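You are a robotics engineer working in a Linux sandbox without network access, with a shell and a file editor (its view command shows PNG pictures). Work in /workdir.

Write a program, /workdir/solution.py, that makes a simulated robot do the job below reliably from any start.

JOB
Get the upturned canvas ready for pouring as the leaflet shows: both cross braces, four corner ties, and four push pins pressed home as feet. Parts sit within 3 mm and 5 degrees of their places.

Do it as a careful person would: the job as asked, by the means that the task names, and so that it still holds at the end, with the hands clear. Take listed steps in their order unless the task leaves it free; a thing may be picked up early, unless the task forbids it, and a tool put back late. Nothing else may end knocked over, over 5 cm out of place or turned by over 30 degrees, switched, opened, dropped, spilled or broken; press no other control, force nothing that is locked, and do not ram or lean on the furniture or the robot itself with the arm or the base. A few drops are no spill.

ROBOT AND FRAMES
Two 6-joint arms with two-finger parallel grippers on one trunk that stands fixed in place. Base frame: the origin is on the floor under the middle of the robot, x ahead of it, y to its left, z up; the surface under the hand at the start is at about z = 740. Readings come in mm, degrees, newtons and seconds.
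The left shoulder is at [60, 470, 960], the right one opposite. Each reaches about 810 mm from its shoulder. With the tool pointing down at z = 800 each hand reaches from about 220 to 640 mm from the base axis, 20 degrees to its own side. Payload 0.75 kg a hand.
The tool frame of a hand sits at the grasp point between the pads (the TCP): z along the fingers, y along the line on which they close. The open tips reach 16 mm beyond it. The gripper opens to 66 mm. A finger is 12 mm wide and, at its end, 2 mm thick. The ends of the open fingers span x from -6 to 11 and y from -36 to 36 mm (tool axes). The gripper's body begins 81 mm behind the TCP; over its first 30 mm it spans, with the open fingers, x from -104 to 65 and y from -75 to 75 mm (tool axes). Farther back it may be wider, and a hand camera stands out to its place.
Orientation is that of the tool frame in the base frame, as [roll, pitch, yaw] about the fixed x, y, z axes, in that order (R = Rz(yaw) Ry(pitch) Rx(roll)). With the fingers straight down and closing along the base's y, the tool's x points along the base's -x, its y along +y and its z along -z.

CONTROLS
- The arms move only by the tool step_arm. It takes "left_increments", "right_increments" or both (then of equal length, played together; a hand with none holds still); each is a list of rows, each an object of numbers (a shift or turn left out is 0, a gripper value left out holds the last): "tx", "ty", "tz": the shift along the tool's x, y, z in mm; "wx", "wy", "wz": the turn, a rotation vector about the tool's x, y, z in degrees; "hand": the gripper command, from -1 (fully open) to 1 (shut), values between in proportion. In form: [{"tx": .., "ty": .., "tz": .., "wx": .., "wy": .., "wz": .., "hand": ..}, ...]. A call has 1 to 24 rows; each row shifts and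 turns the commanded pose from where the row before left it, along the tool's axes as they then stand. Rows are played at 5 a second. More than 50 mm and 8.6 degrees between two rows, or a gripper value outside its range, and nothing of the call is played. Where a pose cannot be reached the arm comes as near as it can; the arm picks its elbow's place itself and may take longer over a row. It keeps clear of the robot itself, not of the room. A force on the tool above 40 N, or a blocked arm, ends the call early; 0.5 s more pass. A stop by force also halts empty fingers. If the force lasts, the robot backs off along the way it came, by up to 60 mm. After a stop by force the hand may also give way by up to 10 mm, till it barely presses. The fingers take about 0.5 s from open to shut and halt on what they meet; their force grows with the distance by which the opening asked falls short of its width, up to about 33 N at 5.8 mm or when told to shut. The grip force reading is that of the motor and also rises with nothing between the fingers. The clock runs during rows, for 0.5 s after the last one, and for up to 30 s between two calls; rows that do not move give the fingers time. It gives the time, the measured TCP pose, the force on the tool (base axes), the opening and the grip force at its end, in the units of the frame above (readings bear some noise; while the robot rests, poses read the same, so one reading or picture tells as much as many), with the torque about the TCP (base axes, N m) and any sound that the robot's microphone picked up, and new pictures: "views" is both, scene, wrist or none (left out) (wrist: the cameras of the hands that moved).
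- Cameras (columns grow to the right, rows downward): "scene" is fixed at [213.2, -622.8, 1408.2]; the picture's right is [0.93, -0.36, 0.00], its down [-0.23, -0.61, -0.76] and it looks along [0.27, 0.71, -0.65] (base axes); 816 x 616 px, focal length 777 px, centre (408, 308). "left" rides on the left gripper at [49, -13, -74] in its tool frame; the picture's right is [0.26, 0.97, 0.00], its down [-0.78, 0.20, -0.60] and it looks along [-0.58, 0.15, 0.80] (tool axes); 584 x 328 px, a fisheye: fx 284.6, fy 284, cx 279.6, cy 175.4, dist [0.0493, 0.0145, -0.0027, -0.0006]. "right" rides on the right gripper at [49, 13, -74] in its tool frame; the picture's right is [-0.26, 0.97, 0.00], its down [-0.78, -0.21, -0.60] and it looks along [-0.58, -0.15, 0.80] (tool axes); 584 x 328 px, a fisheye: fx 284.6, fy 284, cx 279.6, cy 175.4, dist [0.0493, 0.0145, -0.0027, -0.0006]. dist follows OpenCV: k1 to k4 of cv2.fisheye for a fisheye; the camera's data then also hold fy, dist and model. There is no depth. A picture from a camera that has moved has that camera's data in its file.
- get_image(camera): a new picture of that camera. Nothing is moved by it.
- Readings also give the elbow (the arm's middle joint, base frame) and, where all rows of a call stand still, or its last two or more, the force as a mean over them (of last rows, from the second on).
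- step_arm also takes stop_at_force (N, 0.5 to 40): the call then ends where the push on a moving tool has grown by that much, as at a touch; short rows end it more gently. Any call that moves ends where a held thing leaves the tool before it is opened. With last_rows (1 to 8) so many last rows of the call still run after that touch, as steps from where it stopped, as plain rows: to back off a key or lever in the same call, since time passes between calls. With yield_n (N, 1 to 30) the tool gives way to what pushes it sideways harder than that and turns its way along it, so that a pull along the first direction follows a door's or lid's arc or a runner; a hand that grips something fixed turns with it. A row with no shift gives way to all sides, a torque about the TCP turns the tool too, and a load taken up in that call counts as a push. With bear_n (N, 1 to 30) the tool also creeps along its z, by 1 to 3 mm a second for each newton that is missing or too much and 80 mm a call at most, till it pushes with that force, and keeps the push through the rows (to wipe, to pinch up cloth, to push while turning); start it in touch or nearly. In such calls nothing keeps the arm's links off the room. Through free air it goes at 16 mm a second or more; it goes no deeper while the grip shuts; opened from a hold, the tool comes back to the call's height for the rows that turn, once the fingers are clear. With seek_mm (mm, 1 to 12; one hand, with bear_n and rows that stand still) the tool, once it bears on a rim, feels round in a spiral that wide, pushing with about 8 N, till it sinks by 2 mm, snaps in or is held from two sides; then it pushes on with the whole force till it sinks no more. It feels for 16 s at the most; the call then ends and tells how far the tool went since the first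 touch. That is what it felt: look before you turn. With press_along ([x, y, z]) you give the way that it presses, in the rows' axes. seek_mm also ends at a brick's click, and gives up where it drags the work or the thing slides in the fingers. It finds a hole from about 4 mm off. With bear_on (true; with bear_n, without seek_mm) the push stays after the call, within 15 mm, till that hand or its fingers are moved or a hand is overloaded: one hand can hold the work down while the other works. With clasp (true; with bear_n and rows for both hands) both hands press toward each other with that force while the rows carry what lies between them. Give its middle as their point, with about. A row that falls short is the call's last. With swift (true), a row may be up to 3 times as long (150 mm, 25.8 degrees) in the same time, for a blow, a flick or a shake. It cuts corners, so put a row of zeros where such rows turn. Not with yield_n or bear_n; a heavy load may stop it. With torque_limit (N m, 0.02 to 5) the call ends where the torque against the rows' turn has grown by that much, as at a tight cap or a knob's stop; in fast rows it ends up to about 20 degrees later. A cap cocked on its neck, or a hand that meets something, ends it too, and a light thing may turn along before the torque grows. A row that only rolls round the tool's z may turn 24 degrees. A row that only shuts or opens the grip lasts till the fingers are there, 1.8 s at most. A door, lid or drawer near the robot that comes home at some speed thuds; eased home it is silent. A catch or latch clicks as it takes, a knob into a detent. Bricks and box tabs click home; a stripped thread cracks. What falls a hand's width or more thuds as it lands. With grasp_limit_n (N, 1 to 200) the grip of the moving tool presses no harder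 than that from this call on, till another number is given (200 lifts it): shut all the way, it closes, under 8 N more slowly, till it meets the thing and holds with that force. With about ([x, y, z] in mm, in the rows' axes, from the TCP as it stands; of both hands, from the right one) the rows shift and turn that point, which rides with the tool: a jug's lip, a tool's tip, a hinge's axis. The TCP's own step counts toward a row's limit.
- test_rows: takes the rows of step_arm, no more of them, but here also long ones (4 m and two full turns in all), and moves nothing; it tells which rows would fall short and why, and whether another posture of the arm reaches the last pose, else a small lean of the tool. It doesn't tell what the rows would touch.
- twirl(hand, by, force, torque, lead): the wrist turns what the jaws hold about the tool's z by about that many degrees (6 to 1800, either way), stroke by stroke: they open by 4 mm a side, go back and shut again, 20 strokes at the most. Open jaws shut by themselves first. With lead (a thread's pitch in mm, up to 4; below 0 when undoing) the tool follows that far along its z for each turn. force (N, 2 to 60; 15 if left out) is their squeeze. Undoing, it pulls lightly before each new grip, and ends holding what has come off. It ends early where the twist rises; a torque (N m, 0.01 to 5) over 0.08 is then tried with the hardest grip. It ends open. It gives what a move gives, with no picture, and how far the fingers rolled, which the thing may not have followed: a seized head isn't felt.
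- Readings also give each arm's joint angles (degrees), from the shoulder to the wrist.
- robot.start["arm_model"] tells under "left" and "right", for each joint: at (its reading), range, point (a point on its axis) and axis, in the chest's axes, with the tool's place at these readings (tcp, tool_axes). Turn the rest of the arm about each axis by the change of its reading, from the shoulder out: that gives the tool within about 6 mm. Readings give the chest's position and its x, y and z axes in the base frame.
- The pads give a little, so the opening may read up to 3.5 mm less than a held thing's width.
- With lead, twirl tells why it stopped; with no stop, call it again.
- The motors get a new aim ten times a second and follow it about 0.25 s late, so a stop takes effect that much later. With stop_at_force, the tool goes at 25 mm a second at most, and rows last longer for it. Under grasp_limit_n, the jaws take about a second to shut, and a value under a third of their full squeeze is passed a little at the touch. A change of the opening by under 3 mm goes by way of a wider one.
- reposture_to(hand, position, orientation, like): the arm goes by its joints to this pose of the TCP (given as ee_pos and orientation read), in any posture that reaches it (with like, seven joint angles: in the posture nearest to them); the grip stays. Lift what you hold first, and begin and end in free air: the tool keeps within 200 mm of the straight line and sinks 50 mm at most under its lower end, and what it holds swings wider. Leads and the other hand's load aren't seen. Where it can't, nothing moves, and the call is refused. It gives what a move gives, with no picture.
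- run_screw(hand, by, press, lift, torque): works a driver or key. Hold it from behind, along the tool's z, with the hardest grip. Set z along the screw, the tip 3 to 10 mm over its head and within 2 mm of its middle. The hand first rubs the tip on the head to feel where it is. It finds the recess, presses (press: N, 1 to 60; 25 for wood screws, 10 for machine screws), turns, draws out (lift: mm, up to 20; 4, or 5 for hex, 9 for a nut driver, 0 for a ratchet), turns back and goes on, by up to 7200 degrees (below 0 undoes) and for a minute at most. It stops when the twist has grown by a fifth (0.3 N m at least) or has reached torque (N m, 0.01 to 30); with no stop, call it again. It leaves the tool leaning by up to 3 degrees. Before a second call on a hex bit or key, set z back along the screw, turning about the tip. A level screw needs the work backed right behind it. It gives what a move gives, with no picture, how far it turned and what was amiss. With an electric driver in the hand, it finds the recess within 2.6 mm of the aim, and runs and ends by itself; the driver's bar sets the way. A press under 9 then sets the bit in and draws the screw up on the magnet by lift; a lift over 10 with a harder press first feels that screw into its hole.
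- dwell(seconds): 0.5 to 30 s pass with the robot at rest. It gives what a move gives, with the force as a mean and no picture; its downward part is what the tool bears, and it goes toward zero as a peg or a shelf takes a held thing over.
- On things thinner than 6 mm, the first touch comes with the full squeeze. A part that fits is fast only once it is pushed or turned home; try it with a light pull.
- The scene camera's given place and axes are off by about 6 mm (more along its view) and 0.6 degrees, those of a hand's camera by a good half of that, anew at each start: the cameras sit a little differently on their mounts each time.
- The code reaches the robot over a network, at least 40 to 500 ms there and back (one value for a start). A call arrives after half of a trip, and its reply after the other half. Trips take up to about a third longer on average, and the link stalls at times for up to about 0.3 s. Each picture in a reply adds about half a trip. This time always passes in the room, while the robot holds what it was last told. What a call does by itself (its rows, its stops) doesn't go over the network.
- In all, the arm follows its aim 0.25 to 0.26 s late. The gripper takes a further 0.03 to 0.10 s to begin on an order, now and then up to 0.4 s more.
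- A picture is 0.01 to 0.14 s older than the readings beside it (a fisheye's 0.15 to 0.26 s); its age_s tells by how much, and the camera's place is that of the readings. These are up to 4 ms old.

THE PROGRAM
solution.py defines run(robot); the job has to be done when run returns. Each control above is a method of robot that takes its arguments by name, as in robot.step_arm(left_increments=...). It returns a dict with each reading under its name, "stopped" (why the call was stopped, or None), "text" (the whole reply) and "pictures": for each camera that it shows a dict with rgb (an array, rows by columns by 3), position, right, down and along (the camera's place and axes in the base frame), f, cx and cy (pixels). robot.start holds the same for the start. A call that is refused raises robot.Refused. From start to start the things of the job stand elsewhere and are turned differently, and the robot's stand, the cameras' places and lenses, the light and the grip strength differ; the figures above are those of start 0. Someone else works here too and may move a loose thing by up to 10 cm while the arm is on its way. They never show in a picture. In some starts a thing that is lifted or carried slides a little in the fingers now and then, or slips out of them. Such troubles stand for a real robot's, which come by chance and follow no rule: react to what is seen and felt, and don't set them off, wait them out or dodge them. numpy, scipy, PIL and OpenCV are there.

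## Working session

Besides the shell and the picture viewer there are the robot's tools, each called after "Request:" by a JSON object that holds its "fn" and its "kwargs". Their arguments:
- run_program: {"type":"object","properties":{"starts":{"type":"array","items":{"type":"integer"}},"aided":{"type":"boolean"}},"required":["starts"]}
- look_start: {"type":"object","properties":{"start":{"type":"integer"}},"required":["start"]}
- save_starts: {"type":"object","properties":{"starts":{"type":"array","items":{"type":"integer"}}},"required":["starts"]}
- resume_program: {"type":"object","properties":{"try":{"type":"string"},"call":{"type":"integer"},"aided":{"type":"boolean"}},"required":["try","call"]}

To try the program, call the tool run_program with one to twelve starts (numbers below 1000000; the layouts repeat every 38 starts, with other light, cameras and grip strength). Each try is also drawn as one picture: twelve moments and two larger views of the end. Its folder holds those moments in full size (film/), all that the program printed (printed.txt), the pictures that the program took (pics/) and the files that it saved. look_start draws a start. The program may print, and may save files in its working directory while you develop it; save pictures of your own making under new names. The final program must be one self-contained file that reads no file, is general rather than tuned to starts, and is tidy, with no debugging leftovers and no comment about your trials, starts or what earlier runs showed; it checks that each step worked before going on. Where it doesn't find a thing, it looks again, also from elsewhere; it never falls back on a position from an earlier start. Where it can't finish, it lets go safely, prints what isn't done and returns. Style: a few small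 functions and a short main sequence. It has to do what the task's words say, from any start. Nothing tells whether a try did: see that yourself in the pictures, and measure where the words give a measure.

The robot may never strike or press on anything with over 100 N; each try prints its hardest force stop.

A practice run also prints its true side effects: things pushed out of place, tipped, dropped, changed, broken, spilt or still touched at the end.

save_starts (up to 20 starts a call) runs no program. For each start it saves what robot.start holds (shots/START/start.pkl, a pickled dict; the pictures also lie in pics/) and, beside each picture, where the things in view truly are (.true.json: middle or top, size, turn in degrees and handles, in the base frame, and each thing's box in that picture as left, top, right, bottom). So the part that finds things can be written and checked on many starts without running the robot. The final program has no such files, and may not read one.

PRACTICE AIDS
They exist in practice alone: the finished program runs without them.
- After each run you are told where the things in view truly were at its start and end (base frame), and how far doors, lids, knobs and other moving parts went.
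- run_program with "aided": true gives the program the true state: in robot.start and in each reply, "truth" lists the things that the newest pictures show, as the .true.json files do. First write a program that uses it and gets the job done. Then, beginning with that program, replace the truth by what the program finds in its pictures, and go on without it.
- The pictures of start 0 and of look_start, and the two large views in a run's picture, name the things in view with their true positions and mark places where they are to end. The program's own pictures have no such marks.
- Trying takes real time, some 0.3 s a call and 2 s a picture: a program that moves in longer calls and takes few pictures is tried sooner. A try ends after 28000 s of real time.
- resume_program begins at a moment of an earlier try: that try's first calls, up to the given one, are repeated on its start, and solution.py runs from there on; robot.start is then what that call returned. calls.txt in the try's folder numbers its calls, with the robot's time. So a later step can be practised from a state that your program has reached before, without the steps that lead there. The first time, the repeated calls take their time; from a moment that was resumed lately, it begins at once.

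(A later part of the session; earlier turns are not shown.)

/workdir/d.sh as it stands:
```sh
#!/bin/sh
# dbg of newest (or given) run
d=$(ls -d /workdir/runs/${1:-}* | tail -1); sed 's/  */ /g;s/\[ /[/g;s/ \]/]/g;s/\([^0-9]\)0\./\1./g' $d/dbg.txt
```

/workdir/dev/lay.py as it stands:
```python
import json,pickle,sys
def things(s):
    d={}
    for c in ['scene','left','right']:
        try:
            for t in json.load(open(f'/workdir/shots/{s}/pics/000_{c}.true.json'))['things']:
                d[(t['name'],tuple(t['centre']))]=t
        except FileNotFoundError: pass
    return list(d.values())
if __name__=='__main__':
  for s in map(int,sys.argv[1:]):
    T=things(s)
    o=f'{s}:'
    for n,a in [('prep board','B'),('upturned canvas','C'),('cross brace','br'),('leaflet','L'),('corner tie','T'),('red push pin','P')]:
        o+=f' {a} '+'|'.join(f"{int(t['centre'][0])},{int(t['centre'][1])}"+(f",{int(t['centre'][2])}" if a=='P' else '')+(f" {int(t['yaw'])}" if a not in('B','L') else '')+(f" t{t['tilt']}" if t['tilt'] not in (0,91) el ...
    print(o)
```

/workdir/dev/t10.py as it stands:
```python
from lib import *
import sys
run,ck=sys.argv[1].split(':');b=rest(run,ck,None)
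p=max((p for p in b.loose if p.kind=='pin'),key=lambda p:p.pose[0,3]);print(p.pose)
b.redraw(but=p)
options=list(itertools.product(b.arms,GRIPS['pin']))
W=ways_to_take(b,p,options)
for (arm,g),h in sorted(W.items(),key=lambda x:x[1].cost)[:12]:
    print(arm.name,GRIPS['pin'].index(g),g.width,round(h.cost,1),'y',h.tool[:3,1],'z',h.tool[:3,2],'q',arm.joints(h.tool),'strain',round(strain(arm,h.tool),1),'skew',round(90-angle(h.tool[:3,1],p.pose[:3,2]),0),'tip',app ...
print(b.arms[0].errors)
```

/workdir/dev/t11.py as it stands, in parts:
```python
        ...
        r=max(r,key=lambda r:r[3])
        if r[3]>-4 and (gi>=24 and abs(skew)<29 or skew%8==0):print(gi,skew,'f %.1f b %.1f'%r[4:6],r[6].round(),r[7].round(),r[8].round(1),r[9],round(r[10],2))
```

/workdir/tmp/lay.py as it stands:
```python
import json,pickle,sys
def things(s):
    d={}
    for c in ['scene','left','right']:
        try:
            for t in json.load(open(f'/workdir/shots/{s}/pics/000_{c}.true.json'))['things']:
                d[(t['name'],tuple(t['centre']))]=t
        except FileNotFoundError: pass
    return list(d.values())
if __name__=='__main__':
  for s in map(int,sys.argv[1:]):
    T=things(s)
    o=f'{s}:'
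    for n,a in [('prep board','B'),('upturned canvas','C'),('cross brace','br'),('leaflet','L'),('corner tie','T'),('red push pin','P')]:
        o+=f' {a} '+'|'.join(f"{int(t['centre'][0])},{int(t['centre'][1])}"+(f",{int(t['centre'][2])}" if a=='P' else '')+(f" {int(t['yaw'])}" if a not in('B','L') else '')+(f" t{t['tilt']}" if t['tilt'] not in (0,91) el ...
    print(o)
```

```bash
cd /workdir && ./d.sh 041_start71 | awk '$1>=575 && $1<745' | grep -E "PLAN|TROUBLE|shut| pin \[|leaflet" | cut -c1-120; ls runs/041_start101/ck_6* runs/041_start71/ck_9*
```

```text
581 936s TROUBLE the pin sits badly in the fingers
608 985s leaflet .68 [613.03 3.53 740.]
608 985s pin [556.55 -116.78 758.52] [.03 -.04 1.] [.51 .49] 162 [.78 .73]
608 985s pin [284.57 183.42 747.76] [-.93 -.37 -.03] [.95 .94] 188 [1.88 1.42]
608 985s PLAN pin right True 5.34 [556.55 -116.78 758.52] [347.85 98.59 778.5] 46.89 45.0
613 1010s pin [552.87 -107.36 755.32] [.01 .16 .99] [.09 .1] 131 [.15 .2]
613 1010s TROUBLE a pin is no longer where it was seen
636 1052s leaflet .61 [604. 8. 740.]
636 1052s pin [328.67 242.52 759.31] [-.91 .13 -.4] [.95 .95] 212 [1.48 1.52]
636 1052s pin [532.61 -87.03 777.38] [.05 . 1.] [.94 .88] 233 [1.44 1.35]
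636 1052s pin [275.23 179.68 739.93] [.87 .17 .46] [.53 .59] 116 [.8 1.05]
636 1052s PLAN pin left True 5.08 [329.06 242.48 758.6] [348.04 97.74 778.5] 15.11 50.0
640 1082s pin [329.39 242.19 758.81] [.9 -.14 .42] [.97 .82] 188 [1.65 1.26]
640 1082s PLAN pin left True 5.42 [329.39 242.19 758.81] [348.04 97.74 778.5] 20.05 45.0
653 1114s shut 13.0 18
680 1152s TROUBLE no pin can be reached
704 1211s leaflet .6 [601. 4. 740.]
704 1211s pin [356.26 87.7 757.71] [-.11 .33 .94] [.33 .38] 168 [.52 .58]
704 1211s pin [284.5 183.56 747.9] [-.93 -.36 -.05] [.98 .96] 188 [1.77 1.44]
704 1211s PLAN pin left False 7.99 [284.5 183.56 747.9] [508. 181. 754.5] 3.07 .0
709 1238s pin [285.42 183.27 747.78] [.93 .36 .08] [.73 .98] 196 [1.12 3.43]
709 1238s PLAN pin left False 7.87 [284.87 183.11 748.5] [508. 181. 754.5] .09 .0
720 1260s shut 11.1 18
732 1277s PLAN pin left True 1.76 [507.51 181.79 754.5] [347.58 -84.9 778.5] 40.0 50.0
744 1290s shut 12.9 18
runs/041_start101/ck_6_424.pkl
runs/041_start101/ck_6_428.pkl
runs/041_start101/ck_6_433.pkl
runs/041_start71/ck_9_675.pkl
runs/041_start71/ck_9_680.pkl
runs/041_start71/ck_9_704.pkl
runs/041_start71/ck_9_709.pkl
runs/041_start71/ck_9_732.pkl
```

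```bash
cd /workdir/dev && python3 t10.py 041_start101:6_428 | sed 's/  */ /g'; sed -i 's/if r\[3\]>-4 and/if r[3]>-8 and/' t11.py; python3 t11.py 041_start101:6_428 | sed 's/  */ /g' | cut -c1-110 | head -24; grep -h " pin \[6[34]" ../runs/041_start101/dbg.txt | sed 's/  */ /g' | cut -c1-80| head -6; cat sv.py | head -12
```

```text
[[ -0.37 -0.92 -0.11 637.25]
 [ -0.04 -0.11 0.99 60.76]
 [ -0.93 0.38 0.01 746.9 ]
 [ 0. 0. 0. 1. ]]
[ 0.53 0.26 0.21 -0.61 -1.28 1.55 0.06 0.07 0.03 -0.16 -0.02 -0.11 0.12 -0.11 -0.14 0.4 -0.04 0. -2.23 -0.77 0.58 -0.18 -0.26 0.07 -2.84 0.2 0.57 0.06 0.11 0.14]
[637.25 60.76 748.5 ] [-0.11 0.99 0.01]
8 0 f -7.1 b 1.0 [595. 100. 747.] [ 26. -35. -33.] [-29.6 69. 45.6 -51.8 31.2 102.3] [ 0.39 -0.66 -0.64] 0.44
9 0 f -7.1 b -6.1 [599. 208. 740.] [-106. 24. -98.] [-29.2 69.2 45.9 -52.6 31.2 -76.8] [ 0.39 -0.66 -0.64] -0.
10 -8 f -8.0 b 0.5 [599. 104. 747.] [ 26. -35. -33.] [-29.9 68.7 45.7 -49. 31. 108.9] [ 0.39 -0.65 -0.65] 0.53
10 0 f -6.9 b 3.3 [593. 99. 749.] [ 26. -35. -33.] [-31.3 67.7 46.6 -40.1 28.1 92.1] [ 0.43 -0.59 -0.68] 0.47
10 8 f -6.8 b 7.4 [589. 92. 753.] [ 26. -35. -33.] [-32.2 68.1 44.3 -29.8 29.5 72.3] [ 0.44 -0.55 -0.72] 0.37
10 16 f -6.6 b 2.3 [587. 66. 767.] [ 2. -35. -33.] [-34.1 66.7 47.2 -17.6 24.4 54.4] [ 0.51 -0.48 -0.72] 0.37
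10 24 f -7.9 b 6.9 [588. 60. 772.] [ 2. -35. -33.] [-34.6 67.6 44.1 -10.6 28. 37.8] [ 0.51 -0.44 -0.74] 0.28
11 -8 f -8.0 b 0.5 [599. 104. 747.] [-21. 35. -33.] [-29.5 69. 45.7 -49.6 31.2 -70.4] [ 0.39 -0.65 -0.65] -0.5
11 0 f -6.9 b 3.3 [593. 99. 749.] [-21. 35. -33.] [-30.9 67.7 47.1 -41.2 27.9 -86.7] [ 0.43 -0.59 -0.68] -0.47
11 8 f -6.8 b -3.2 [573. 199. 754.] [-106. 24. -98.] [ -31.8 67.9 45.3 -31. 29. -106.4] [ 0.44 -0.55 -0.72] -0
11 16 f -6.6 b -3.2 [554. 189. 754.] [-106. 24. -98.] [ -33.8 66.3 48.6 -18.8 23.5 -124.2] [ 0.51 -0.48 -0.72]
11 24 f -7.9 b 6.3 [558. 188. 763.] [-106. 0. -98.] [ -34.4 67.1 45.9 -11.5 26.8 -141.3] [ 0.51 -0.44 -0.74] -
12 -32 f -6.9 b -0.3 [573. 162. 746.] [ 33. -75. -78.] [-29.8 68.2 46.8 -49.9 30.7 132.3] [ 0.39 -0.65 -0.66] 
12 -24 f -6.2 b 5.0 [605. 110. 751.] [ 26. -35. -33.] [-31.5 68.3 43.9 -33.2 31.6 107.6] [ 0.41 -0.57 -0.72] 0
12 -16 f -6.5 b 5.3 [581. 65. 770.] [-21. -35. -33.] [-33. 68.6 41.6 -20.8 32.9 87.8] [ 0.43 -0.49 -0.75] 0.56
12 -8 f -6.1 b 7.3 [582. 58. 772.] [-21. -35. -33.] [-34.5 68.7 40.8 -10.2 33. 70.5] [ 0.47 -0.43 -0.77] 0.53
13 -32 f -6.9 b -1.7 [577. 165. 744.] [-33. 75. -78.] [-29.3 68.8 46. -49.7 31.2 -47.8] [ 0.39 -0.65 -0.66] -0
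13 -24 f -6.2 b 5.0 [605. 110. 751.] [-21. 35. -33.] [-31. 68.6 43.7 -33.6 31.8 -71.8] [ 0.41 -0.57 -0.72] -0.
13 -16 f -6.5 b 5.3 [581. 65. 770.] [ 26. 35. -33.] [-32.5 68.6 42. -21.5 32.7 -91.4] [ 0.43 -0.49 -0.75] -0.5
13 -8 f -6.1 b 7.3 [582. 58. 772.] [ 26. 35. -33.] [ -34.1 68.4 41.8 -10.9 32.4 -108.7] [ 0.47 -0.43 -0.77] -0
13 0 f -7.1 b 5.0 [585. 61. 770.] [ 14. 35. -33.] [ -35.6 69. 39.9 -1.1 34.4 -125.2] [ 0.5 -0.36 -0.79] -0.5
13 8 f -7.1 b 0.9 [585. 64. 766.] [ 2. 35. -33.] [ -37.3 69.4 39.1 9.6 35.5 -141.9] [ 0.54 -0.29 -0.79] -0.5
14 -40 f -6.2 b 9.1 [612. 114. 755.] [ 26. -35. -33.] [-32.3 68.8 41.6 -24.4 33.6 111.5] [ 0.41 -0.52 -0.75] 0
59 136s pin [637.25 60.76 746.9 ] [-0.11 0.99 0.01] [0.85 0.8 ] 352 [2.7 1.2]
696 1269s pin [636.35 60.58 746.78] [-0.09 0.99 -0.04] [0.65 0.65] 366 [1.34 1.0
767 1444s pin [637.49 59.99 747.32] [ 0.01 -0.99 0.12] [0.8 0.78] 328 [1.31 1.57
791 1508s pin [637.4 60.26 746.91] [ 0.02 -0.99 0.13] [0.75 0.66] 364 [1.16 2.06
815 1577s pin [636.64 60.71 747.38] [ 0.05 -1. 0.06] [0.8 0.8] 366 [1.31 1.6 ]
839 1647s pin [637.85 60.47 746.83] [ 0.06 -1. 0.06] [0.77 0.81] 314 [1.29 1.56]
from lib import *
import sys
sys.path.append('/workdir/tmp')
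import importlib.util
spec=importlib.util.spec_from_file_location('tlay','/workdir/tmp/lay.py');tlay=importlib.util.module_from_spec(spec);spec.loader.exec_module(tlay)
def loadrun(tag,ck='cal'):
    b=rest(tag,ck,None);B=looks(rundir(tag));V=[]
    G={n:np.median([white_balance(pic(e['e'],n)['rgb']) for e in B if e['look']==n],0) for n in SIDES}
    for e in B:
        e['gains']=G[e['look']];a=b.arms[e['look']=='right'];e['camera']=a.camera(e['reading'],a.errors);e['pose']=a.true(e['reading']);V.append(mkview(e,5))
    T={}
    for e in load(rundir(tag)):
```

```bash
cd /workdir; cat final.sh; cat build.sh; wc -l src/*
```

```text
#!/bin/sh
# tidy build without the development log
cd /workdir && python3 - <<'P'
import glob,re
t=''.join(open(f).read() for f in sorted(glob.glob('src/[a-y]_*.py')))
L=[l for l in t.split('\n') if '# DBG' not in l and not re.match(r'\s*(dbg|note)\(',l)]
open('solution.py','w').write('\n'.join(L).rstrip()+'\n')
P
python3 -m py_compile solution.py && wc solution.py && (python3 -m pyflakes solution.py 2>&1 | head); grep -n "dbg\|note(\|LOG\|truth" solution.py
#!/bin/sh
# usage: build.sh dev/eN.py   (experiment)
cd /workdir && cat src/[a-y]_*.py dev/log.py "$@" > solution.py && python3 -m py_compile solution.py && wc -l solution.py
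  107 src/a_geo.py
  224 src/b_view.py
   92 src/c_parts.py
  185 src/d_arm.py
  143 src/e_bench.py
   70 src/f_cal.py
  195 src/g_survey.py
  207 src/h_plan.py
  385 src/i_act.py
  107 src/j_main.py
 1715 total
```

```bash
cd /workdir; cat src/h_plan.py src/j_main.py
```

```text
# ---------------------------------------------------------------- choosing arm and grip

TIP = shift(-PAD_X, 0, -TIP_Z)  # the tool, from the middle of the fingers' ends
PIN_RADIUS, PIN_LENGTH = 8.5, 29.


@dataclass(eq=False)
class Grip:
    """The tool in the frame of a part, and the part's width between the fingers."""
    tool: np.ndarray
    width: float
    cost: float = 0.
    can_fit: bool = True
    gentle: bool = False


@dataclass
class Hold:
    """The tool and the part, as a grip puts them at some place, and how far the fingers may open there."""
    cost: float
    grip: Grip
    tool: np.ndarray
    part: np.ndarray
    opening: float


@dataclass
class Move:
    cost: float
    arm: Arm
    part: Part
    take: Hold
    put: Hold
    final: bool
    held: np.ndarray = None  # the part's pose in the tool
    view: View = None  # the last picture of it


def bar_grips(kind):
    """Grips across a bar: where along it, and how the hand leans. The first places show the camera both ends."""
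    places = {4: 0, 20: 1, -14: 1.5} if kind == 'tie' else {46: 0, 57: 1, 27: 1, -27: 3, -46: 4}
    return [Grip(frame(rot('y', lean) @ DOWN, (-along, 0, 2 - HALF_SIZE[kind][2] + 4.5 * abs(rot('y', lean)[0, 2]))) @ TIP,
                 BAR_WIDTH, cost + ((lean - 8) / 25) ** 2)
            for along, cost in places.items() for lean in range(-32, 49, 8)]


def pin_grip(lean):
    """A grip with the hand leaning from the pin's axis by this much; above 0 the camera is on the head's side.

    Up to 40 degrees the pads lie on both flanges. Beyond that they lie in the waist, which bears a push better.
    """
    size = abs(lean)
    past_axis = min(size / 9, 6.3 - 4.5 * abs(rot('y', lean)[0, 0]))
    along = np.interp(size, (0, 40, 45, 50, 90, 130, 140), (-12, -10.8, -7.2, -6.4, 0, 6.5, 9))
    cost = np.interp(size, (0, 35, 40, 45, 50, 65, 90, 105, 140), (1, 2.5, 3.5, 2.5, 0, 1.5, 0, .5, 3)) + 4 * (-55 < lean < 0)
    return Grip(frame(rot('y', lean) @ DOWN, (-np.sign(lean) * past_axis, 0, along)) @ TIP, 18, cost, size < 55)


def end_grips(turn):
    """Grips on a pin's ends, round its needle or just short of it. A hard squeeze there would shoot it away."""
    return [Grip(frame(rot('y', 90) @ rot('z', turn), at) @ TIP, width, cost, can_fit=False, gentle=True)
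            for at, width, cost in (((0, 0, -3), 36, 8), ((-2, 0, 0), PIN_LENGTH, 12))]


GRIPS = {kind: bar_grips(kind) for kind in OUTLINES}
GRIPS['pin'] = [pin_grip(way * lean) for lean in (4, 20, 35, 40, 45, 50, 65, 78, 90, 105, 120, 135) for way in (1, -1)]
GRIPS['pin'] += end_grips(90) + end_grips(-90)
ON_HEAD = [Grip(frame(rot('y', lean) @ DOWN, PIN_HEAD) @ shift(np.clip(lean / 3, -4.5, 4.5)) @ TIP, 0, abs(lean) / 8)
           for lean in (-36, -24, -12, 0, 12, 24)]  # shut fingertips on a pin's head


def crowding(bench, tool, width):
    """What the things round a pose cost, how far the hand must stay above it, and how far it may open."""
    choices = []
    for slack, cost in ((15, 0), (8, 1), (4, 3)):
        opening = width + slack
        hand = hand_points(opening)
        fingers, body = apply(tool, hand[hand[:, 2] > -30]), apply(tool, hand[hand[:, 2] <= -30])
        lift = max(0, 1.3 - bench.headroom(fingers, 0), 3 - bench.headroom(body, 2))
        tight = [bench.headroom(fingers, 2) / 3, bench.headroom(fingers, 6) / 3, bench.headroom(body, 6) / 8 - 1,
                 bench.headroom(body, 14) / 12 - 1]
        cost += lift * 1.5 - np.clip(tight, -1, 0) @ [4, 1, 3, 1]
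        choices.append((cost if lift < 5 else np.inf, lift, opening))
        if cost < 1:
            break
    return min(choices)


def holds(bench, kind, pose, options, rolls=range(0, 360, 15), skews=(0,)):
    """For each arm and grip among the options, the best way to hold a part in this pose, where there is one."""
    best = {}
    for skew, roll, (arm, grip) in itertools.product(skews, rolls if kind == 'pin' else (0, 180), options):
        turned, limit = pose @ frame(rot('z', roll)), best[arm, grip].cost if (arm, grip) in best else np.inf
        tool = frame(rot('z', skew) @ turned[:3, :3], turned[:3, 3]) @ grip.tool
        if tool[2, 2] > -.55 or abs(tool[2, 1]) > .55:
            continue
        cost = strain(arm, tool, grip.width + 15) + grip.cost / 2 + 12 * tool[2, 1] ** 2 + abs(skew) / 4
        cost += sum(5 * np.exp(-(norm(untwist(inv(tool) @ failed.tool)) / 18) ** 2) + .7 * (failed.grip is grip)
                    for failed in bench.failed_holds)
        if cost < limit:
            extra, lift, opening = crowding(bench, tool, grip.width + abs(skew) // 4)
            if cost + extra < limit:
                best[arm, grip] = Hold(cost + extra, grip, shift(z=lift) @ tool, turned, opening)
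    return best


def ways_to_take(bench, part, options):
    """The holds on a loose part. An awkward pin may be taken askew, as it turns when the fingers shut."""
    if part.kind != 'pin':
        return holds(bench, part.kind, part.pose, options)
    for good_enough, step, skews in ((7, 15, (0,)), (19, 10, (0, -14, 14)), (0, 3, (0, -8, 8, -14, 14, -20, 20, -26, 26))):
        ways = holds(bench, 'pin', unrolled(part.pose), options, range(0, 360, step), skews)
        if least_cost(ways.values()) < good_enough:
            break
    return ways


def hemmed_in(bench, part):
    """Whether a part lies so close behind the canvas that fitted pins would be in the way to it."""
    x, y, _ = apply(inv(bench.canvas), part.pose[:3, 3])
    return 0 < x < CANVAS_HALF + 90 and abs(y) < CANVAS_HALF + 70


def propped(bench, part):
    """Whether a pin leans on the near side of the canvas, where a nudge would send it rolling off the table."""
    x, y, _ = apply(inv(bench.canvas), part.pose[:3, 3])
    return part.kind == 'pin' and abs(part.pose[2, 2]) > .4 and -27 < x + CANVAS_HALF < 0 and abs(y) < CANVAS_HALF + 10


def least_cost(choices):
    return min((choice.cost for choice in choices), default=np.inf)


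def resting_places(bench, kind):
    """Free places where a part may be laid down for another grip, each with a cost: on the canvas, board or table."""
    spots = [(0, spot) for spot in lattice((105, 245), 35).reshape(-1, 3) + BOARD_HALF[2] * UP
             if abs(apply(inv(bench.canvas) @ bench.board, spot)[:2]).max() > CANVAS_HALF]
    if kind == 'pin':
        if len(bench.fitted) >= 6:
            yield from ((1, bench.canvas @ pin_pose((-86, 0, PIN_RADIUS), azimuth, 90)) for azimuth in range(150, 211, 10))
        spots += [(3, np.array([x, y, -BOARD_HALF[2]])) for x in (120, 150) for y in (300, 335, 370)]
        places = [(cost, pin_pose(apply(bench.board, spot + PIN_RADIUS * UP), azimuth, 90))
                  for cost, spot in spots for azimuth in range(90, 271, 20)]
    else:
        half = HALF_SIZE[kind][2]
        if kind == 'tie':
            yield from ((8, bench.canvas @ flat(0, 0, half, yaw)) for yaw in (-55, -45, -35, 35, 45, 55))
        places = [(cost, bench.board @ flat(*spot + half * UP, yaw)) for cost, spot in spots for yaw in range(0, 180, 20)]
        places += [(cost, bench.board @ flat(-BOARD_HALF[0] - gap, y, half - BOARD_HALF[2], 90))
                   for cost, gap in ((2, 27), (5, 33)) for y in range(-150, 151, 25)]
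    for cost, pose in places:
        under = cells(box_skin(pose, np.add(HALF_SIZE[kind], 5), 8))
        ground = pose[2, 3] - min(HALF_SIZE[kind])
        if bench.heights[0][under].min() > ground - 2 and bench.heights[6][under].max() < ground + 2:
            yield cost + (bench.heights[14][under].max() > ground + 2), pose


def moves_between(part, takes, puts, extra, final):
    return [Move(takes[arm, grip].cost + put.cost + extra, arm, part, takes[arm, grip], put, final)
            for (arm, grip), put in puts.items() if (arm, grip) in takes]


def cheapest(options, count):
    return [key for arm in {arm for arm, _ in options}
            for key in sorted((key for key in options if key[0] is arm), key=lambda key: options[key].cost)[:count]]


def detours(bench, kind, takes, fits, breadth):
    """Moves to places from where a part can be fitted, by so many of the best grips."""
    bench.redraw()
    useful, moves = {key for ways in takes.values() for key in cheapest(ways, breadth)}, []
    for cost, pose in resting_places(bench, kind):
        onward = holds(bench, kind, pose, cheapest(fits, breadth), (0, 180))
        if onward:
            cost += 6 + min(hold.cost + fits[key].cost for key, hold in onward.items())
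            puts = holds(bench, kind, pose, useful, (-20, 0, 20, 160, 180, 200))
            moves += [move for part in takes for move in moves_between(part, takes[part], puts, cost, False)]
    return moves


def moves_toward(bench, slot, parts, due=True):
    """Moves of these parts straight into a slot that is due, and if none is easy, to places that allow a better grip."""
    takes, moves, options = {}, [], list(itertools.product(bench.arms, GRIPS[slot.kind]))
    for part in parts:
        bench.redraw(but=part)
        takes[part] = ways_to_take(bench, part, options)
        fits = holds(bench, slot.kind, bench.canvas @ slot.pose, [(arm, grip) for arm, grip in options if grip.can_fit])
        if due:
            moves += moves_between(part, takes[part], fits, 0, True)
    for breadth, good_enough in ((8, 7), (40, 18)):
        if any(takes.values()) and least_cost(moves) > good_enough:
            moves += detours(bench, slot.kind, takes, fits, breadth)
    bench.redraw()
    return moves


def plan(bench, slot):
    """The next move toward filling a slot. A propped pin is first laid somewhere safe."""
    parts = [part for part in bench.loose if part.kind == slot.kind]
    moves = (moves_toward(bench, PIN_SLOTS[0], [part for part in bench.loose if propped(bench, part)], due=False)
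             or moves_toward(bench, slot, [part for part in parts if hemmed_in(bench, part)])
             or moves_toward(bench, slot, parts))
    if not moves:
        raise Trouble(f'no {slot.kind} can be ' + ('reached' if parts else 'found'))
    return min(moves, key=lambda move: move.cost)


# ---------------------------------------------------------------- the job

CORNERS = [frame(rot('z', turn)) for turn in (0, 270, 90, 180)]  # the far ones first
BRACE_SLOTS = [Part('lower brace', flat(0, 0, -5, 90)), Part('upper brace', flat(0, 0, -5, 0))]
TIE_SLOTS = [Part('tie', corner @ flat((HOLE + PEG) / 2, (HOLE + PEG) / 2, 4.5, -45)) for corner in CORNERS]
PIN_SLOTS = [Part('pin', corner @ shift(HOLE, HOLE, 14.5)) for corner in CORNERS]
SLOTS = BRACE_SLOTS + TIE_SLOTS + PIN_SLOTS  # in the canvas's frame, in the leaflet's order
MOST_STEPS, MOST_TROUBLES = 150, 14
MISHAPS = (Trouble, ValueError, IndexError, cv2.error)  # a step that fails, or a fit that breaks down


def advance(bench, slot):
    """Make one move toward filling a slot. If it goes wrong, the part is put back."""
    move = plan(bench, slot)
    dbg('PLAN', move.part.kind, move.arm.name, move.final, move.cost, move.part.pose[:3, 3], move.put.part[:3, 3], angle(move.take.tool[:3, 2], -UP), angle(move.put.tool[:3, 2], -UP))
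    if move.part.kind == 'pin' and not move.part.studied:
        return study_pin(bench, move.part)
    try:
        if reach_for(bench, move):
            pick(bench, move)
            if not move.final:
                lay_down(bench, move, move.put)
            elif firmly_held(move):
                install(bench, move, slot)
            else:
                put_back(bench, move)
    except MISHAPS:
        put_back(bench, move)
        raise


def withdraw(bench):
    """Let go and lift the hands clear."""
    bench.redraw()
    for arm in bench.arms:
        if arm.grip > -1:
            let_go(arm, arm.opening + 8 * (arm.grip == 1), max(5, FRAME_TOP + 90 - arm.pose[2, 3]))
            arm.grip = -1.


def find_everything(bench):
    withdraw(bench)
    if bench.leaflet is None:
        views = calibrate(bench)
        find_fixtures(bench, views)
        survey(bench, views)
    else:
        locate_canvas(bench)
        survey(bench)


def confirm(bench):
    """Check the part that was fitted last, and the tie beside a pin. One that is not home counts as loose again."""
    last = bench.unchecked
    slots = [slot for slot in bench.fitted if 0 < norm(slot.pose[:3, 3] - last.pose[:3, 3]) < 50] + [last]
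    errors = inspect(bench, slots)
    for _ in range(2):
        if last.kind == 'pin' and errors[last][2] > 1.8 and in_place('pin', errors[last] / [1.2, 1.2, 5, 2, 2, 1]):
            press_head(bench, last)
            errors = inspect(bench, slots)
    faulty = [slot for slot in slots if not in_place(slot.kind, errors[slot])]
    bench.fitted, bench.unchecked = [slot for slot in bench.fitted if slot not in faulty], None
    if faulty:
        raise Trouble(f'the {faulty[0].kind} is not in its place')


def open_slots(bench):
    return [slot for slot in SLOTS if slot not in bench.fitted or slot is bench.unchecked]


def work(bench):
    for _ in range(MOST_STEPS):
        if not open_slots(bench) or len(bench.troubles) == MOST_TROUBLES:
            return
        ckpt(f'{len(bench.fitted)}_{LOG.n}', bench)  # DBG
        try:
            if not bench.surveyed:
                find_everything(bench)
            elif bench.unchecked:
                confirm(bench)
            else:
                advance(bench, open_slots(bench)[0])
        except MISHAPS as trouble:
            dbg('TROUBLE', trouble)
            bench.troubles.append(str(trouble))
            bench.surveyed = False


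def finish(bench):
    with contextlib.suppress(Trouble):
        withdraw(bench)
        for arm in bench.arms:
            park(bench, arm)
    if open_slots(bench):
        print('Not fitted:', ', '.join(slot.kind for slot in open_slots(bench)))
        print('What went wrong:', '; '.join(dict.fromkeys(bench.troubles)))
    else:
        print('Both braces, four ties and four pins are in place.')


def run(robot):
    robot = Log(robot)  # DBG
    bench = Bench(robot)
    work(bench)
    finish(bench)
```

```bash
cd /workdir; cat src/i_act.py
```

```text
# ---------------------------------------------------------------- looking closely

def upright_spread(pose, level, height, yaw, tilt):
    """A spread given in the base's axes, along and about the axes of a pose."""
    up = abs(pose[2, :3]) ** 2
    return np.r_[level + (height - level) * up, tilt + (yaw - tilt) * up]


def fit_part(views, part, spread):
    """A part's pose in some pictures. If the expected pose leads to a poor fit, others round it are tried."""
    fit = fit_pin if part.kind == 'pin' else functools.partial(fit_bar, part.kind)
    fits = [fit(views, part.pose, spread, reaches) for reaches in ((5, 3, 2, 2), (14, 10, 7, 5, 3, 2, 2))]
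    if max(fit.share for fit in fits) < (.7 if part.kind == 'pin' else .85):
        fits += [fit(views, part.pose @ twist(way * jump), np.multiply(spread, 2), (20, 14, 10, 7, 5, 3, 2, 2))
                 for jump in np.diag([8, 6, 6, 1, 8, 6]) for way in (-1, 1)]
    return max(fits, key=lambda fit: fit.matched * fit.share)


def convincing(fit, kind):
    """Whether enough of a thing's edges were found. Those of a bar stand out poorly against the frame's wood."""
    return fit.matched > 25 and fit.share > (.36 if kind in OUTLINES else .5)


def viewpoints(bench, point, count, distance, axis=np.zeros(3)):
    """An arm and its poses that look down on a point from well apart, across an axis."""
    choices = []
    for arm in bench.arms:
        poses = [aimed(bench, arm, point, *attitude, distance)
                 for attitude in itertools.product((0, 20, 40), (-20, 20), range(-150, 151, 50))]
        sights = np.array([(pose @ arm.mount)[:3, 3] - point for pose in poses])
        costs = np.array([strain(arm, pose) + abs(angle(sight, UP) - 25) / 12 + (norm(sight) - distance) / 20
                          + angle(-sight, (pose @ arm.mount)[:3, :3] @ CLEAR_SIGHT) / 6 for pose, sight in zip(poses, sights)])
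        chosen, total, bearings = [], 2. * arm.parked, unit(sights) - np.outer(unit(sights) @ axis, axis)
        for _ in range(count):
            best = np.argmin(costs)
            chosen, total = chosen + [poses[best]], total + costs[best]
            costs = costs + 8 * np.exp(-norm(bearings - bearings[best]) / .5)
        choices.append((total, arm, chosen))
    total, arm, poses = min(choices, key=lambda choice: choice[0])
    dbg('viewpoints', arm.name, total)
    if total == np.inf:
        raise Trouble('a part lies out of reach')
    return arm, poses


def study_pin(bench, part):
    """Look at a pin from several sides, till it is clear how it lies and where its needle is."""
    centre, views = part.pose[:3, 3], []
    arm, poses = viewpoints(bench, centre, 5, 125)
    for pose in poses:
        arm.grip = -1.
        travel(bench, arm, pose, rest=1)
        views.append(past_canvas(bench, arm.look(), centre))
        if len(views) > 1:
            fit, certainty = solve_pin(views, centre)
            note(study=fit.pose, views=len(views), certainty=certainty)  # DBG
            if fit.share < .3:
                raise Trouble('a pin is no longer where it was seen')
            if certainty > .22 and fit.share > .7:
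                break
    part.pose, part.studied = shift(z=max(0, TABLE + PIN_RADIUS - fit.pose[2, 3])) @ unrolled(fit.pose), True


def sight(bench, arm, part):
    """Refine the pose of a loose part from where the hand is. Gives how far it was off."""
    view = past_canvas(bench, arm.look(), part.pose[:3, 3])
    spread = upright_spread(part.pose, 4, 1, 12, 3) if part.kind == 'pin' else upright_spread(part.pose, 4, 1.5, 5, 4)
    fit = fit_part([view], part, spread)
    dbg('sight', part.kind, fit.matched, fit.share, untwist(inv(part.pose) @ fit.pose))
    note(fit=fit.pose, kind=part.kind)  # DBG
    if not convincing(fit, part.kind):
        raise Trouble(f'the {part.kind} is no longer where it was seen')
    moved = norm(box_corners(*part.box()) - box_corners(fit.pose, HALF_SIZE[part.kind])).max()
    part.pose = fit.pose
    return moved


def sight_held(move):
    """See anew how the part sits in the fingers."""
    arm, part, photo = move.arm, move.part, move.arm.photo()
    view, part.pose = photo.past_fingers(arm.pose, arm.opening), arm.pose @ move.held
    fit = fit_part([photo], part, (3, 2, 3, 1, 8, 1)) if part.kind == 'pin' else fit_part([view], part, (2, .7, 2, 1, 3, 1))
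    dbg('held', arm.opening, fit.matched, fit.share, untwist(inv(part.pose) @ fit.pose))
    note(fit=fit.pose, kind=part.kind)  # DBG
    if arm.opening < 7 or not convincing(fit, part.kind):
        raise Trouble(f'the {part.kind} has slipped')
    part.pose, move.held, move.view = fit.pose, inv(arm.pose) @ fit.pose, view


def sight_canvas(bench, view, parts, doubt=1.):
    """Refine the pose of the canvas, if enough of it is in view."""
    level = flat(*bench.canvas[:2, 3], FRAME_TOP, yaw_of(bench.canvas)) if doubt >= 1 else bench.canvas
    fit = fit_canvas(past_parts(view, parts + bench.fitted_parts()), level, doubt * np.array([3, 3, 1, .15, .15, 2]))
    dbg('canvas', fit.matched, fit.share, untwist(inv(bench.canvas) @ fit.pose))
    note(fit=fit.pose, kind='canvas')  # DBG
    if convincing(fit, 'canvas'):
        bench.canvas = fit.pose
    elif fit.seen > 50 or doubt >= 1:
        raise Trouble('the canvas is no longer where it was seen')


def inspect(bench, slots):
    """Look at filled slots from two sides. Gives how far each part is off its place, along and about its axes."""
    centre, views, errors = np.mean([slot.pose[:3, 3] for slot in slots], 0), [], {}
    arm, poses = viewpoints(bench, apply(bench.canvas, centre), 2, 120 + .7 * HALF_SIZE[slots[-1].kind][0],
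                            (bench.canvas @ slots[0].pose)[:3, 0])
    for pose in poses:
        arm.grip = -1.
        travel(bench, arm, pose, rest=1)
        views.append(arm.look())
        sight_canvas(bench, views[-1], [])
        views[-1].camera = inv(bench.canvas) @ views[-1].camera
    for slot in slots:
        covers = [other for other in bench.fitted if other.pose[2, 3] > slot.pose[2, 3]]
        fit = fit_part([past_parts(view, covers) for view in views], slot, (3, 3, 3, 4 if slot.kind == 'pin' else .2, 4, 3))
        errors[slot] = untwist(inv(slot.pose) @ fit.pose) if convincing(fit, slot.kind) else np.full(6, np.inf)
        note(fit=bench.canvas @ fit.pose, kind=slot.kind)  # DBG
        dbg('CHECK' if slot is slots[-1] else 'recheck', slot.kind, fit.matched, fit.share, untwist(inv(slot.pose) @ fit.pose), near_truth(bench, Part(slot.kind, bench.canvas @ slot.pose)))
    return errors


def in_place(kind, error):
    """Whether a part with this error is home. A brace that lies flush can't be off lengthwise."""
    if kind == 'pin':
        return norm(error[:2]) < 2.6 and error[2] < 2.2 and norm(error[3:5]) < 5.3
    return (abs(error) < ((3, 3, 2.5, 5, 3, 4) if kind == 'tie' else (20, 2.5, 2, 5, 1.6, 3))).all()


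def locate_canvas(bench):
    """Look for the canvas from high up, from one side after another."""
    for attitude, arm in itertools.product(CALIBRATION_VIEWS, sorted(bench.arms, key=lambda arm: arm.parked)):
        pose = aimed(bench, arm, bench.canvas[:3, 3], *attitude[:3], 250)
        if strain(arm, pose) < np.inf:
            travel(bench, arm, pose, rest=1)
            fit = search_canvas(arm.look(), bench.canvas, bench.fitted)
            if fit:
                bench.canvas = flat(*fit.pose[:2, 3], FRAME_TOP, yaw_of(fit.pose))
                return
    raise Trouble('the canvas cannot be found')


# ---------------------------------------------------------------- handling parts

ENTRY = {'lower brace': 10., 'upper brace': 10., 'tie': 8., 'pin': 9.}  # how far above its place a part first touches
HOLE_STIFFNESS = 2.7  # N per mm that a pin goes in


def reach_for(bench, move):
    """Bring the open fingers round a part. Gives False if it lies so that the move must be planned anew."""
    arm, part = move.arm, move.part
    part.pose, grip = move.take.part, inv(move.take.part) @ move.take.tool
    arm.grip = -.5
    travel(bench, arm, shift(z=35) @ move.take.tool, rest=1)
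    if sight(bench, arm, part) > 6:
        return False
    arm.grip = 1 - 2 * move.take.opening / WIDE
    above = shift(z=max(box_corners(*part.box())[:, 2].max() - (part.pose @ grip @ inv(TIP))[2, 3] + 3, 14))
    arm.move(above @ part.pose @ grip, 8)
    arm.settle(above @ part.pose @ grip, level=1.8, height=3, turn=1.5, tries=8)
    if sight(bench, arm, part) > 4:
        return False
    arm.glide(part.pose @ grip, level=1.2, pace=5, tries=10)
    miss = arm.miss(part.pose @ grip, FINGERTIP)
    dbg('at', miss, arm.force)
    if norm(miss[:3]) > 4:
        raise Trouble(f'the fingers did not get round the {part.kind}')
    if arm.force[2] > 5:
        arm.move(shift(z=1 + max(miss[2], 0)) @ arm.pose, 4)
        dbg('eased', arm.miss(part.pose @ grip, FINGERTIP), arm.force)
    return True


def in_holder(bench, kind, pose):
    return kind == 'pin' and pose[2, 2] > .9 and abs(apply(inv(bench.canvas), pose[:3, 3])[:2]).max() > CANVAS_HALF


def draw_out(arm):
    """Ease a pin out of the holder by a steady pull, too light to lift the board. Gives whether it came out."""
    start, waits = arm.pose, 0
    for _ in range(60):
        miss = arm.miss(start, FINGERTIP)
        dbg('draw', miss, arm.force, arm.opening)
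        if miss[2] < -14 or waits == 16:
            break
        if arm.force[2] > -7.5:
            arm.press(FINGERTIP, -2, [*.8 * miss[:2], 0, 0])
        if arm.force[2] < -6.5:
            arm.wait(30)
            waits += 1
    return arm.force[2] > -7.5 and miss[2] < -10


def pick(bench, move):
    """Shut the fingers and lift the part. They centre it and, unless it jams crosswise, turn it parallel to them."""
    arm, held, grip = move.arm, inv(move.arm.pose) @ move.part.pose, move.take.grip
    move.held = held
    arm.fingers(0, grip.gentle)
    turn = np.degrees(np.cross(held[:3, :3] @ grip.tool[:3, 1], (0, 1, 0))) * (arm.opening < PIN_LENGTH + 1.5)
    move.held = twist([held[0, 3], 0, held[2, 3], *turn]) @ frame(held[:3, :3])
    dbg('shut', arm.opening, grip.width)
    if not -11 < arm.opening - grip.width < (4 if grip.can_fit else 11):
        let_go(arm, move.take.opening + 4)
        raise Trouble(f'the fingers missed the {move.part.kind}')
    bench.redraw(but=move.part)
    lifted = shift(z=30) @ arm.pose
    if in_holder(bench, move.part.kind, move.part.pose) and not draw_out(arm):
        let_go(arm, move.take.opening)
        raise Trouble('a pin is stuck in the holder')
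    arm.move(lifted, 8, rest=1)
    sight_held(move)


def carry(bench, move, goal):
    load = box_skin(move.held, np.add(HALF_SIZE[move.part.kind], 4), 10)
    travel(bench, move.arm, goal @ inv(move.held), load, rest=1)


def let_go(arm, opening, rise=30):
    arm.ease()
    arm.fingers(opening)
    arm.move(shift(z=rise) @ arm.pose, 6, rest=1)


def lay_down(bench, move, put):
    """Set the part on a place, with the hand as planned there however the part has turned in the fingers."""
    arm, place = move.arm, frame(put.tool[:3, :3], put.part[:3, 3])
    carry(bench, move, shift(z=20) @ place @ frame(move.held[:3, :3]))
    with contextlib.suppress(Trouble):
        sight_held(move)
    goal = place @ shift(*-move.held[:3, 3])
    arm.settle(shift(z=14) @ goal, level=2.5, height=6, turn=1.5, tries=6)
    arm.glide(goal, move.held[:3, 3], level=2.5, pace=5, tries=10)
    move.part.pose = frame(put.part[:3, :3], [*(arm.pose @ move.held)[:2, 3], put.part[2, 3]])
    let_go(arm, min(put.opening, put.grip.width + 9))


def put_back(bench, move):
    """Give up a move, and avoid its grip from now on. A pin from the holder is laid on a free place instead."""
    bench.failed_holds.append(move.take)
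    move.part.studied, puts = False, []
    if not move.arm.loaded:
        return
    if in_holder(bench, move.part.kind, move.take.part):
        options = [(move.arm, Grip(inv(move.held), move.take.grip.width))]
        puts = [put for _, pose in resting_places(bench, 'pin') for put in holds(bench, 'pin', pose, options, (0, 180)).values()]
    lay_down(bench, move, min(puts, key=lambda put: put.cost, default=move.take))


def outlook(bench, view, camera, point):
    """How much of the frame round a point would be in view from another camera pose, on its worse side."""
    view, marks = copy.copy(view), apply(bench.canvas, CANVAS_MARKS[:, :3])
    view.camera = camera
    weights = view.sees(marks) * unit(camera[:3, 3] - marks)[:, 2] ** 2 / (1 + (norm(marks - point) / 120) ** 2)
    return (weights @ CANVAS_MARKS[:, 3:5] ** 2).min()


def stand_off(bench, move, place):
    """Carry the part to where the camera shows its slot, turned as suits the way it is held. Gives that turned slot."""
    arm, grip = move.arm, Grip(inv(move.held), move.take.grip.width)
    put = move.put = holds(bench, move.part.kind, bench.canvas @ place, [(arm, grip)]).get((arm, grip))
    if put is None:
        raise Trouble(f'the {move.part.kind} sits badly in the fingers')
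    view = past_parts(move.view, [move.part])

    def cost(offset):
        sees = outlook(bench, view, offset @ put.tool @ arm.mount, put.part[:3, 3])
        return strain(arm, offset @ put.tool) + norm(offset[:2, 3]) / 20 + 150 / (sees + 5)

    offset = min((shift(x, y, 46) for x, y, _ in lattice((90, 90), 30).reshape(-1, 3)), key=cost)
    dbg('stand', offset[:2, 3], outlook(bench, view, offset @ put.tool @ arm.mount, put.part[:3, 3]), outlook(bench, view, shift(z=46) @ put.tool @ arm.mount, put.part[:3, 3]))
    carry(bench, move, offset @ put.part)
    place = inv(bench.canvas) @ put.part
    sight_held(move)
    sight_canvas(bench, move.view, [move.part])
    return place


def line_up(bench, move, place):
    """Bring the held part to just above its slot, as the camera sees both. Gives False if it shifts in the fingers."""
    arm, part, held = move.arm, move.part, move.held
    for k in range(5):
        above = bench.canvas @ shift(z=ENTRY[part.kind] + 5) @ place @ inv(move.held)
        point = apply(move.held, NEEDLE_TIP * (part.kind == 'pin'))
        miss, lean = arm.miss(above, point), angle(above[2, :3], arm.pose[2, :3])
        dbg('lined', miss, untwist(above @ inv(arm.pose))[3:5])
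        if k and norm(miss[:2]) < 2 and abs(miss[2]) < 4 and abs(miss[3]) < 1 and lean < 1.5:
            arm.glide(above, point, level=.9, tries=4)
            return True
        if k == 0:
            arm.follow([arm.joints(shift(z=z) @ above) for z in (max(-miss[2], 14), 14)], 15)
        if k == 0 or norm(miss[:2]) > 3 or miss[2] > 4 or lean > 1.2:
            arm.settle(shift(z=11) @ above, point, level=1.5, height=5, turn=.7, yaw=.6, tries=12)
        arm.glide(above, point, level=1.3, pace=4, tries=9)
        sight_held(move)
        sight_canvas(bench, move.view, [part], .3)
        if part.kind == 'pin':
            if norm(apply(move.held, PIN_HEAD) - apply(held, PIN_HEAD)) > 1.2:
                return False
            move.held = held
    return False


def seat_bar(arm, held, goal):
    """Lower a bar and press it down. Gives False if it is held up on the way."""
    point, home = held[:3, 3], goal @ inv(held)
    arm.glide(shift(z=-1.5) @ home, point, level=9, gain=.5, tries=12)
    dbg('down', untwist(inv(goal) @ arm.pose @ held), arm.force)
    if arm.force[2] / 3 - arm.miss(home, point)[2] > 5:
        return False
    arm.press(FINGERTIP, np.clip(10 - arm.force[2], 0, 7))
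    return True


def press_pin(arm, held, goal):
    """Press a pin straight in, ever harder, till it snaps home. Gives False if it misses its hole.

    The hole gives like a spring, which bare wood doesn't. A pin that has gone in is left there whatever happens,
    as pulling at it would lift the canvas.
    """
    point, home, least, arm.snapped = apply(held, NEEDLE_TIP), goal @ inv(held), np.inf, False
    arm.glide(shift(z=ENTRY['pin'] - 1) @ home, point, level=9, pace=1.2, gain=.5, tries=5)
    with contextlib.suppress(Trouble):
        for _ in range(20):
            miss, force = arm.miss(home, point), arm.force[2]
            dbg('press', miss, untwist(home @ inv(arm.pose))[3:5], arm.force)
            if arm.snapped or force > 22 or miss[2] > (1.5 if arm.loaded else 4):
                break
            excess = force - HOLE_STIFFNESS * miss[2]
            least = min(least, excess)
            if arm.loaded and (miss[2] < -7.3 and excess > least + 4.5 or miss[2] > -4.5 and force < 5):
                return False
            arm.press(point, 2, [*.8 * miss[:2], -.8, 0])
        arm.press(point, 1.5)
    dbg('press', arm.miss(home, point), untwist(home @ inv(arm.pose))[3:5], arm.force)
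    return True


def press_head(bench, slot):
    """Press home a pin that stands proud, with the shut fingertips on its head."""
    ways = holds(bench, 'pin', bench.canvas @ slot.pose, list(itertools.product(bench.arms, ON_HEAD)))
    if not ways:
        raise Trouble('the head of a pin cannot be reached')
    arm, grip = min(ways, key=lambda key: ways[key].cost)
    place, arm.grip = inv(bench.canvas) @ ways[arm, grip].part, -1.
    travel(bench, arm, shift(z=45) @ ways[arm, grip].tool, rest=1)
    sight_canvas(bench, arm.look(), [], .9)
    arm.grip, above = 1., shift(z=12) @ bench.canvas @ place @ grip.tool
    arm.move(shift(z=12) @ above, 8)
    arm.settle(shift(z=12) @ above, level=1.5, height=5, tries=8)
    arm.glide(above, pace=4, tries=9)
    press_pin(arm, inv(grip.tool), bench.canvas @ place)
    let_go(arm, 0)


def firmly_held(move):
    """Whether a part will bear being fitted. A pin must be held by both flanges, or be wedged aslant in its waist."""
    lean = angle(move.held[:3, 2], -UP)
    dbg('firm', move.arm.opening, lean)
    return move.part.kind != 'pin' or move.arm.opening > 15.9 or move.arm.opening < 13.8 and 42 < lean < 57


def install(bench, move, slot):
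    """Fit the held part. If it doesn't go in, it is tried a little nearer or farther, which the camera judges worst."""
    arm, part = move.arm, move.part
    seat, offsets = press_pin if part.kind == 'pin' else seat_bar, [0, -2, 2, -3.5, 3.5]
    for _ in range(len(offsets)):
        place = stand_off(bench, move, slot.pose) @ shift(offsets[0])
        if not firmly_held(move):
            raise Trouble(f'the {part.kind} sits badly in the fingers')
        if line_up(bench, move, place):
            if seat(arm, move.held, bench.canvas @ place):
                break
            offsets.pop(0)
            dbg('MISSED')
            arm.ease()
            arm.move(shift(z=15) @ arm.pose, 5)
    else:
        raise Trouble(f'the {part.kind} would not go in')
    bench.loose.remove(part)
    bench.fitted.append(slot)
    bench.unchecked = slot
    bench.redraw()
    let_go(arm, move.put.opening)
```

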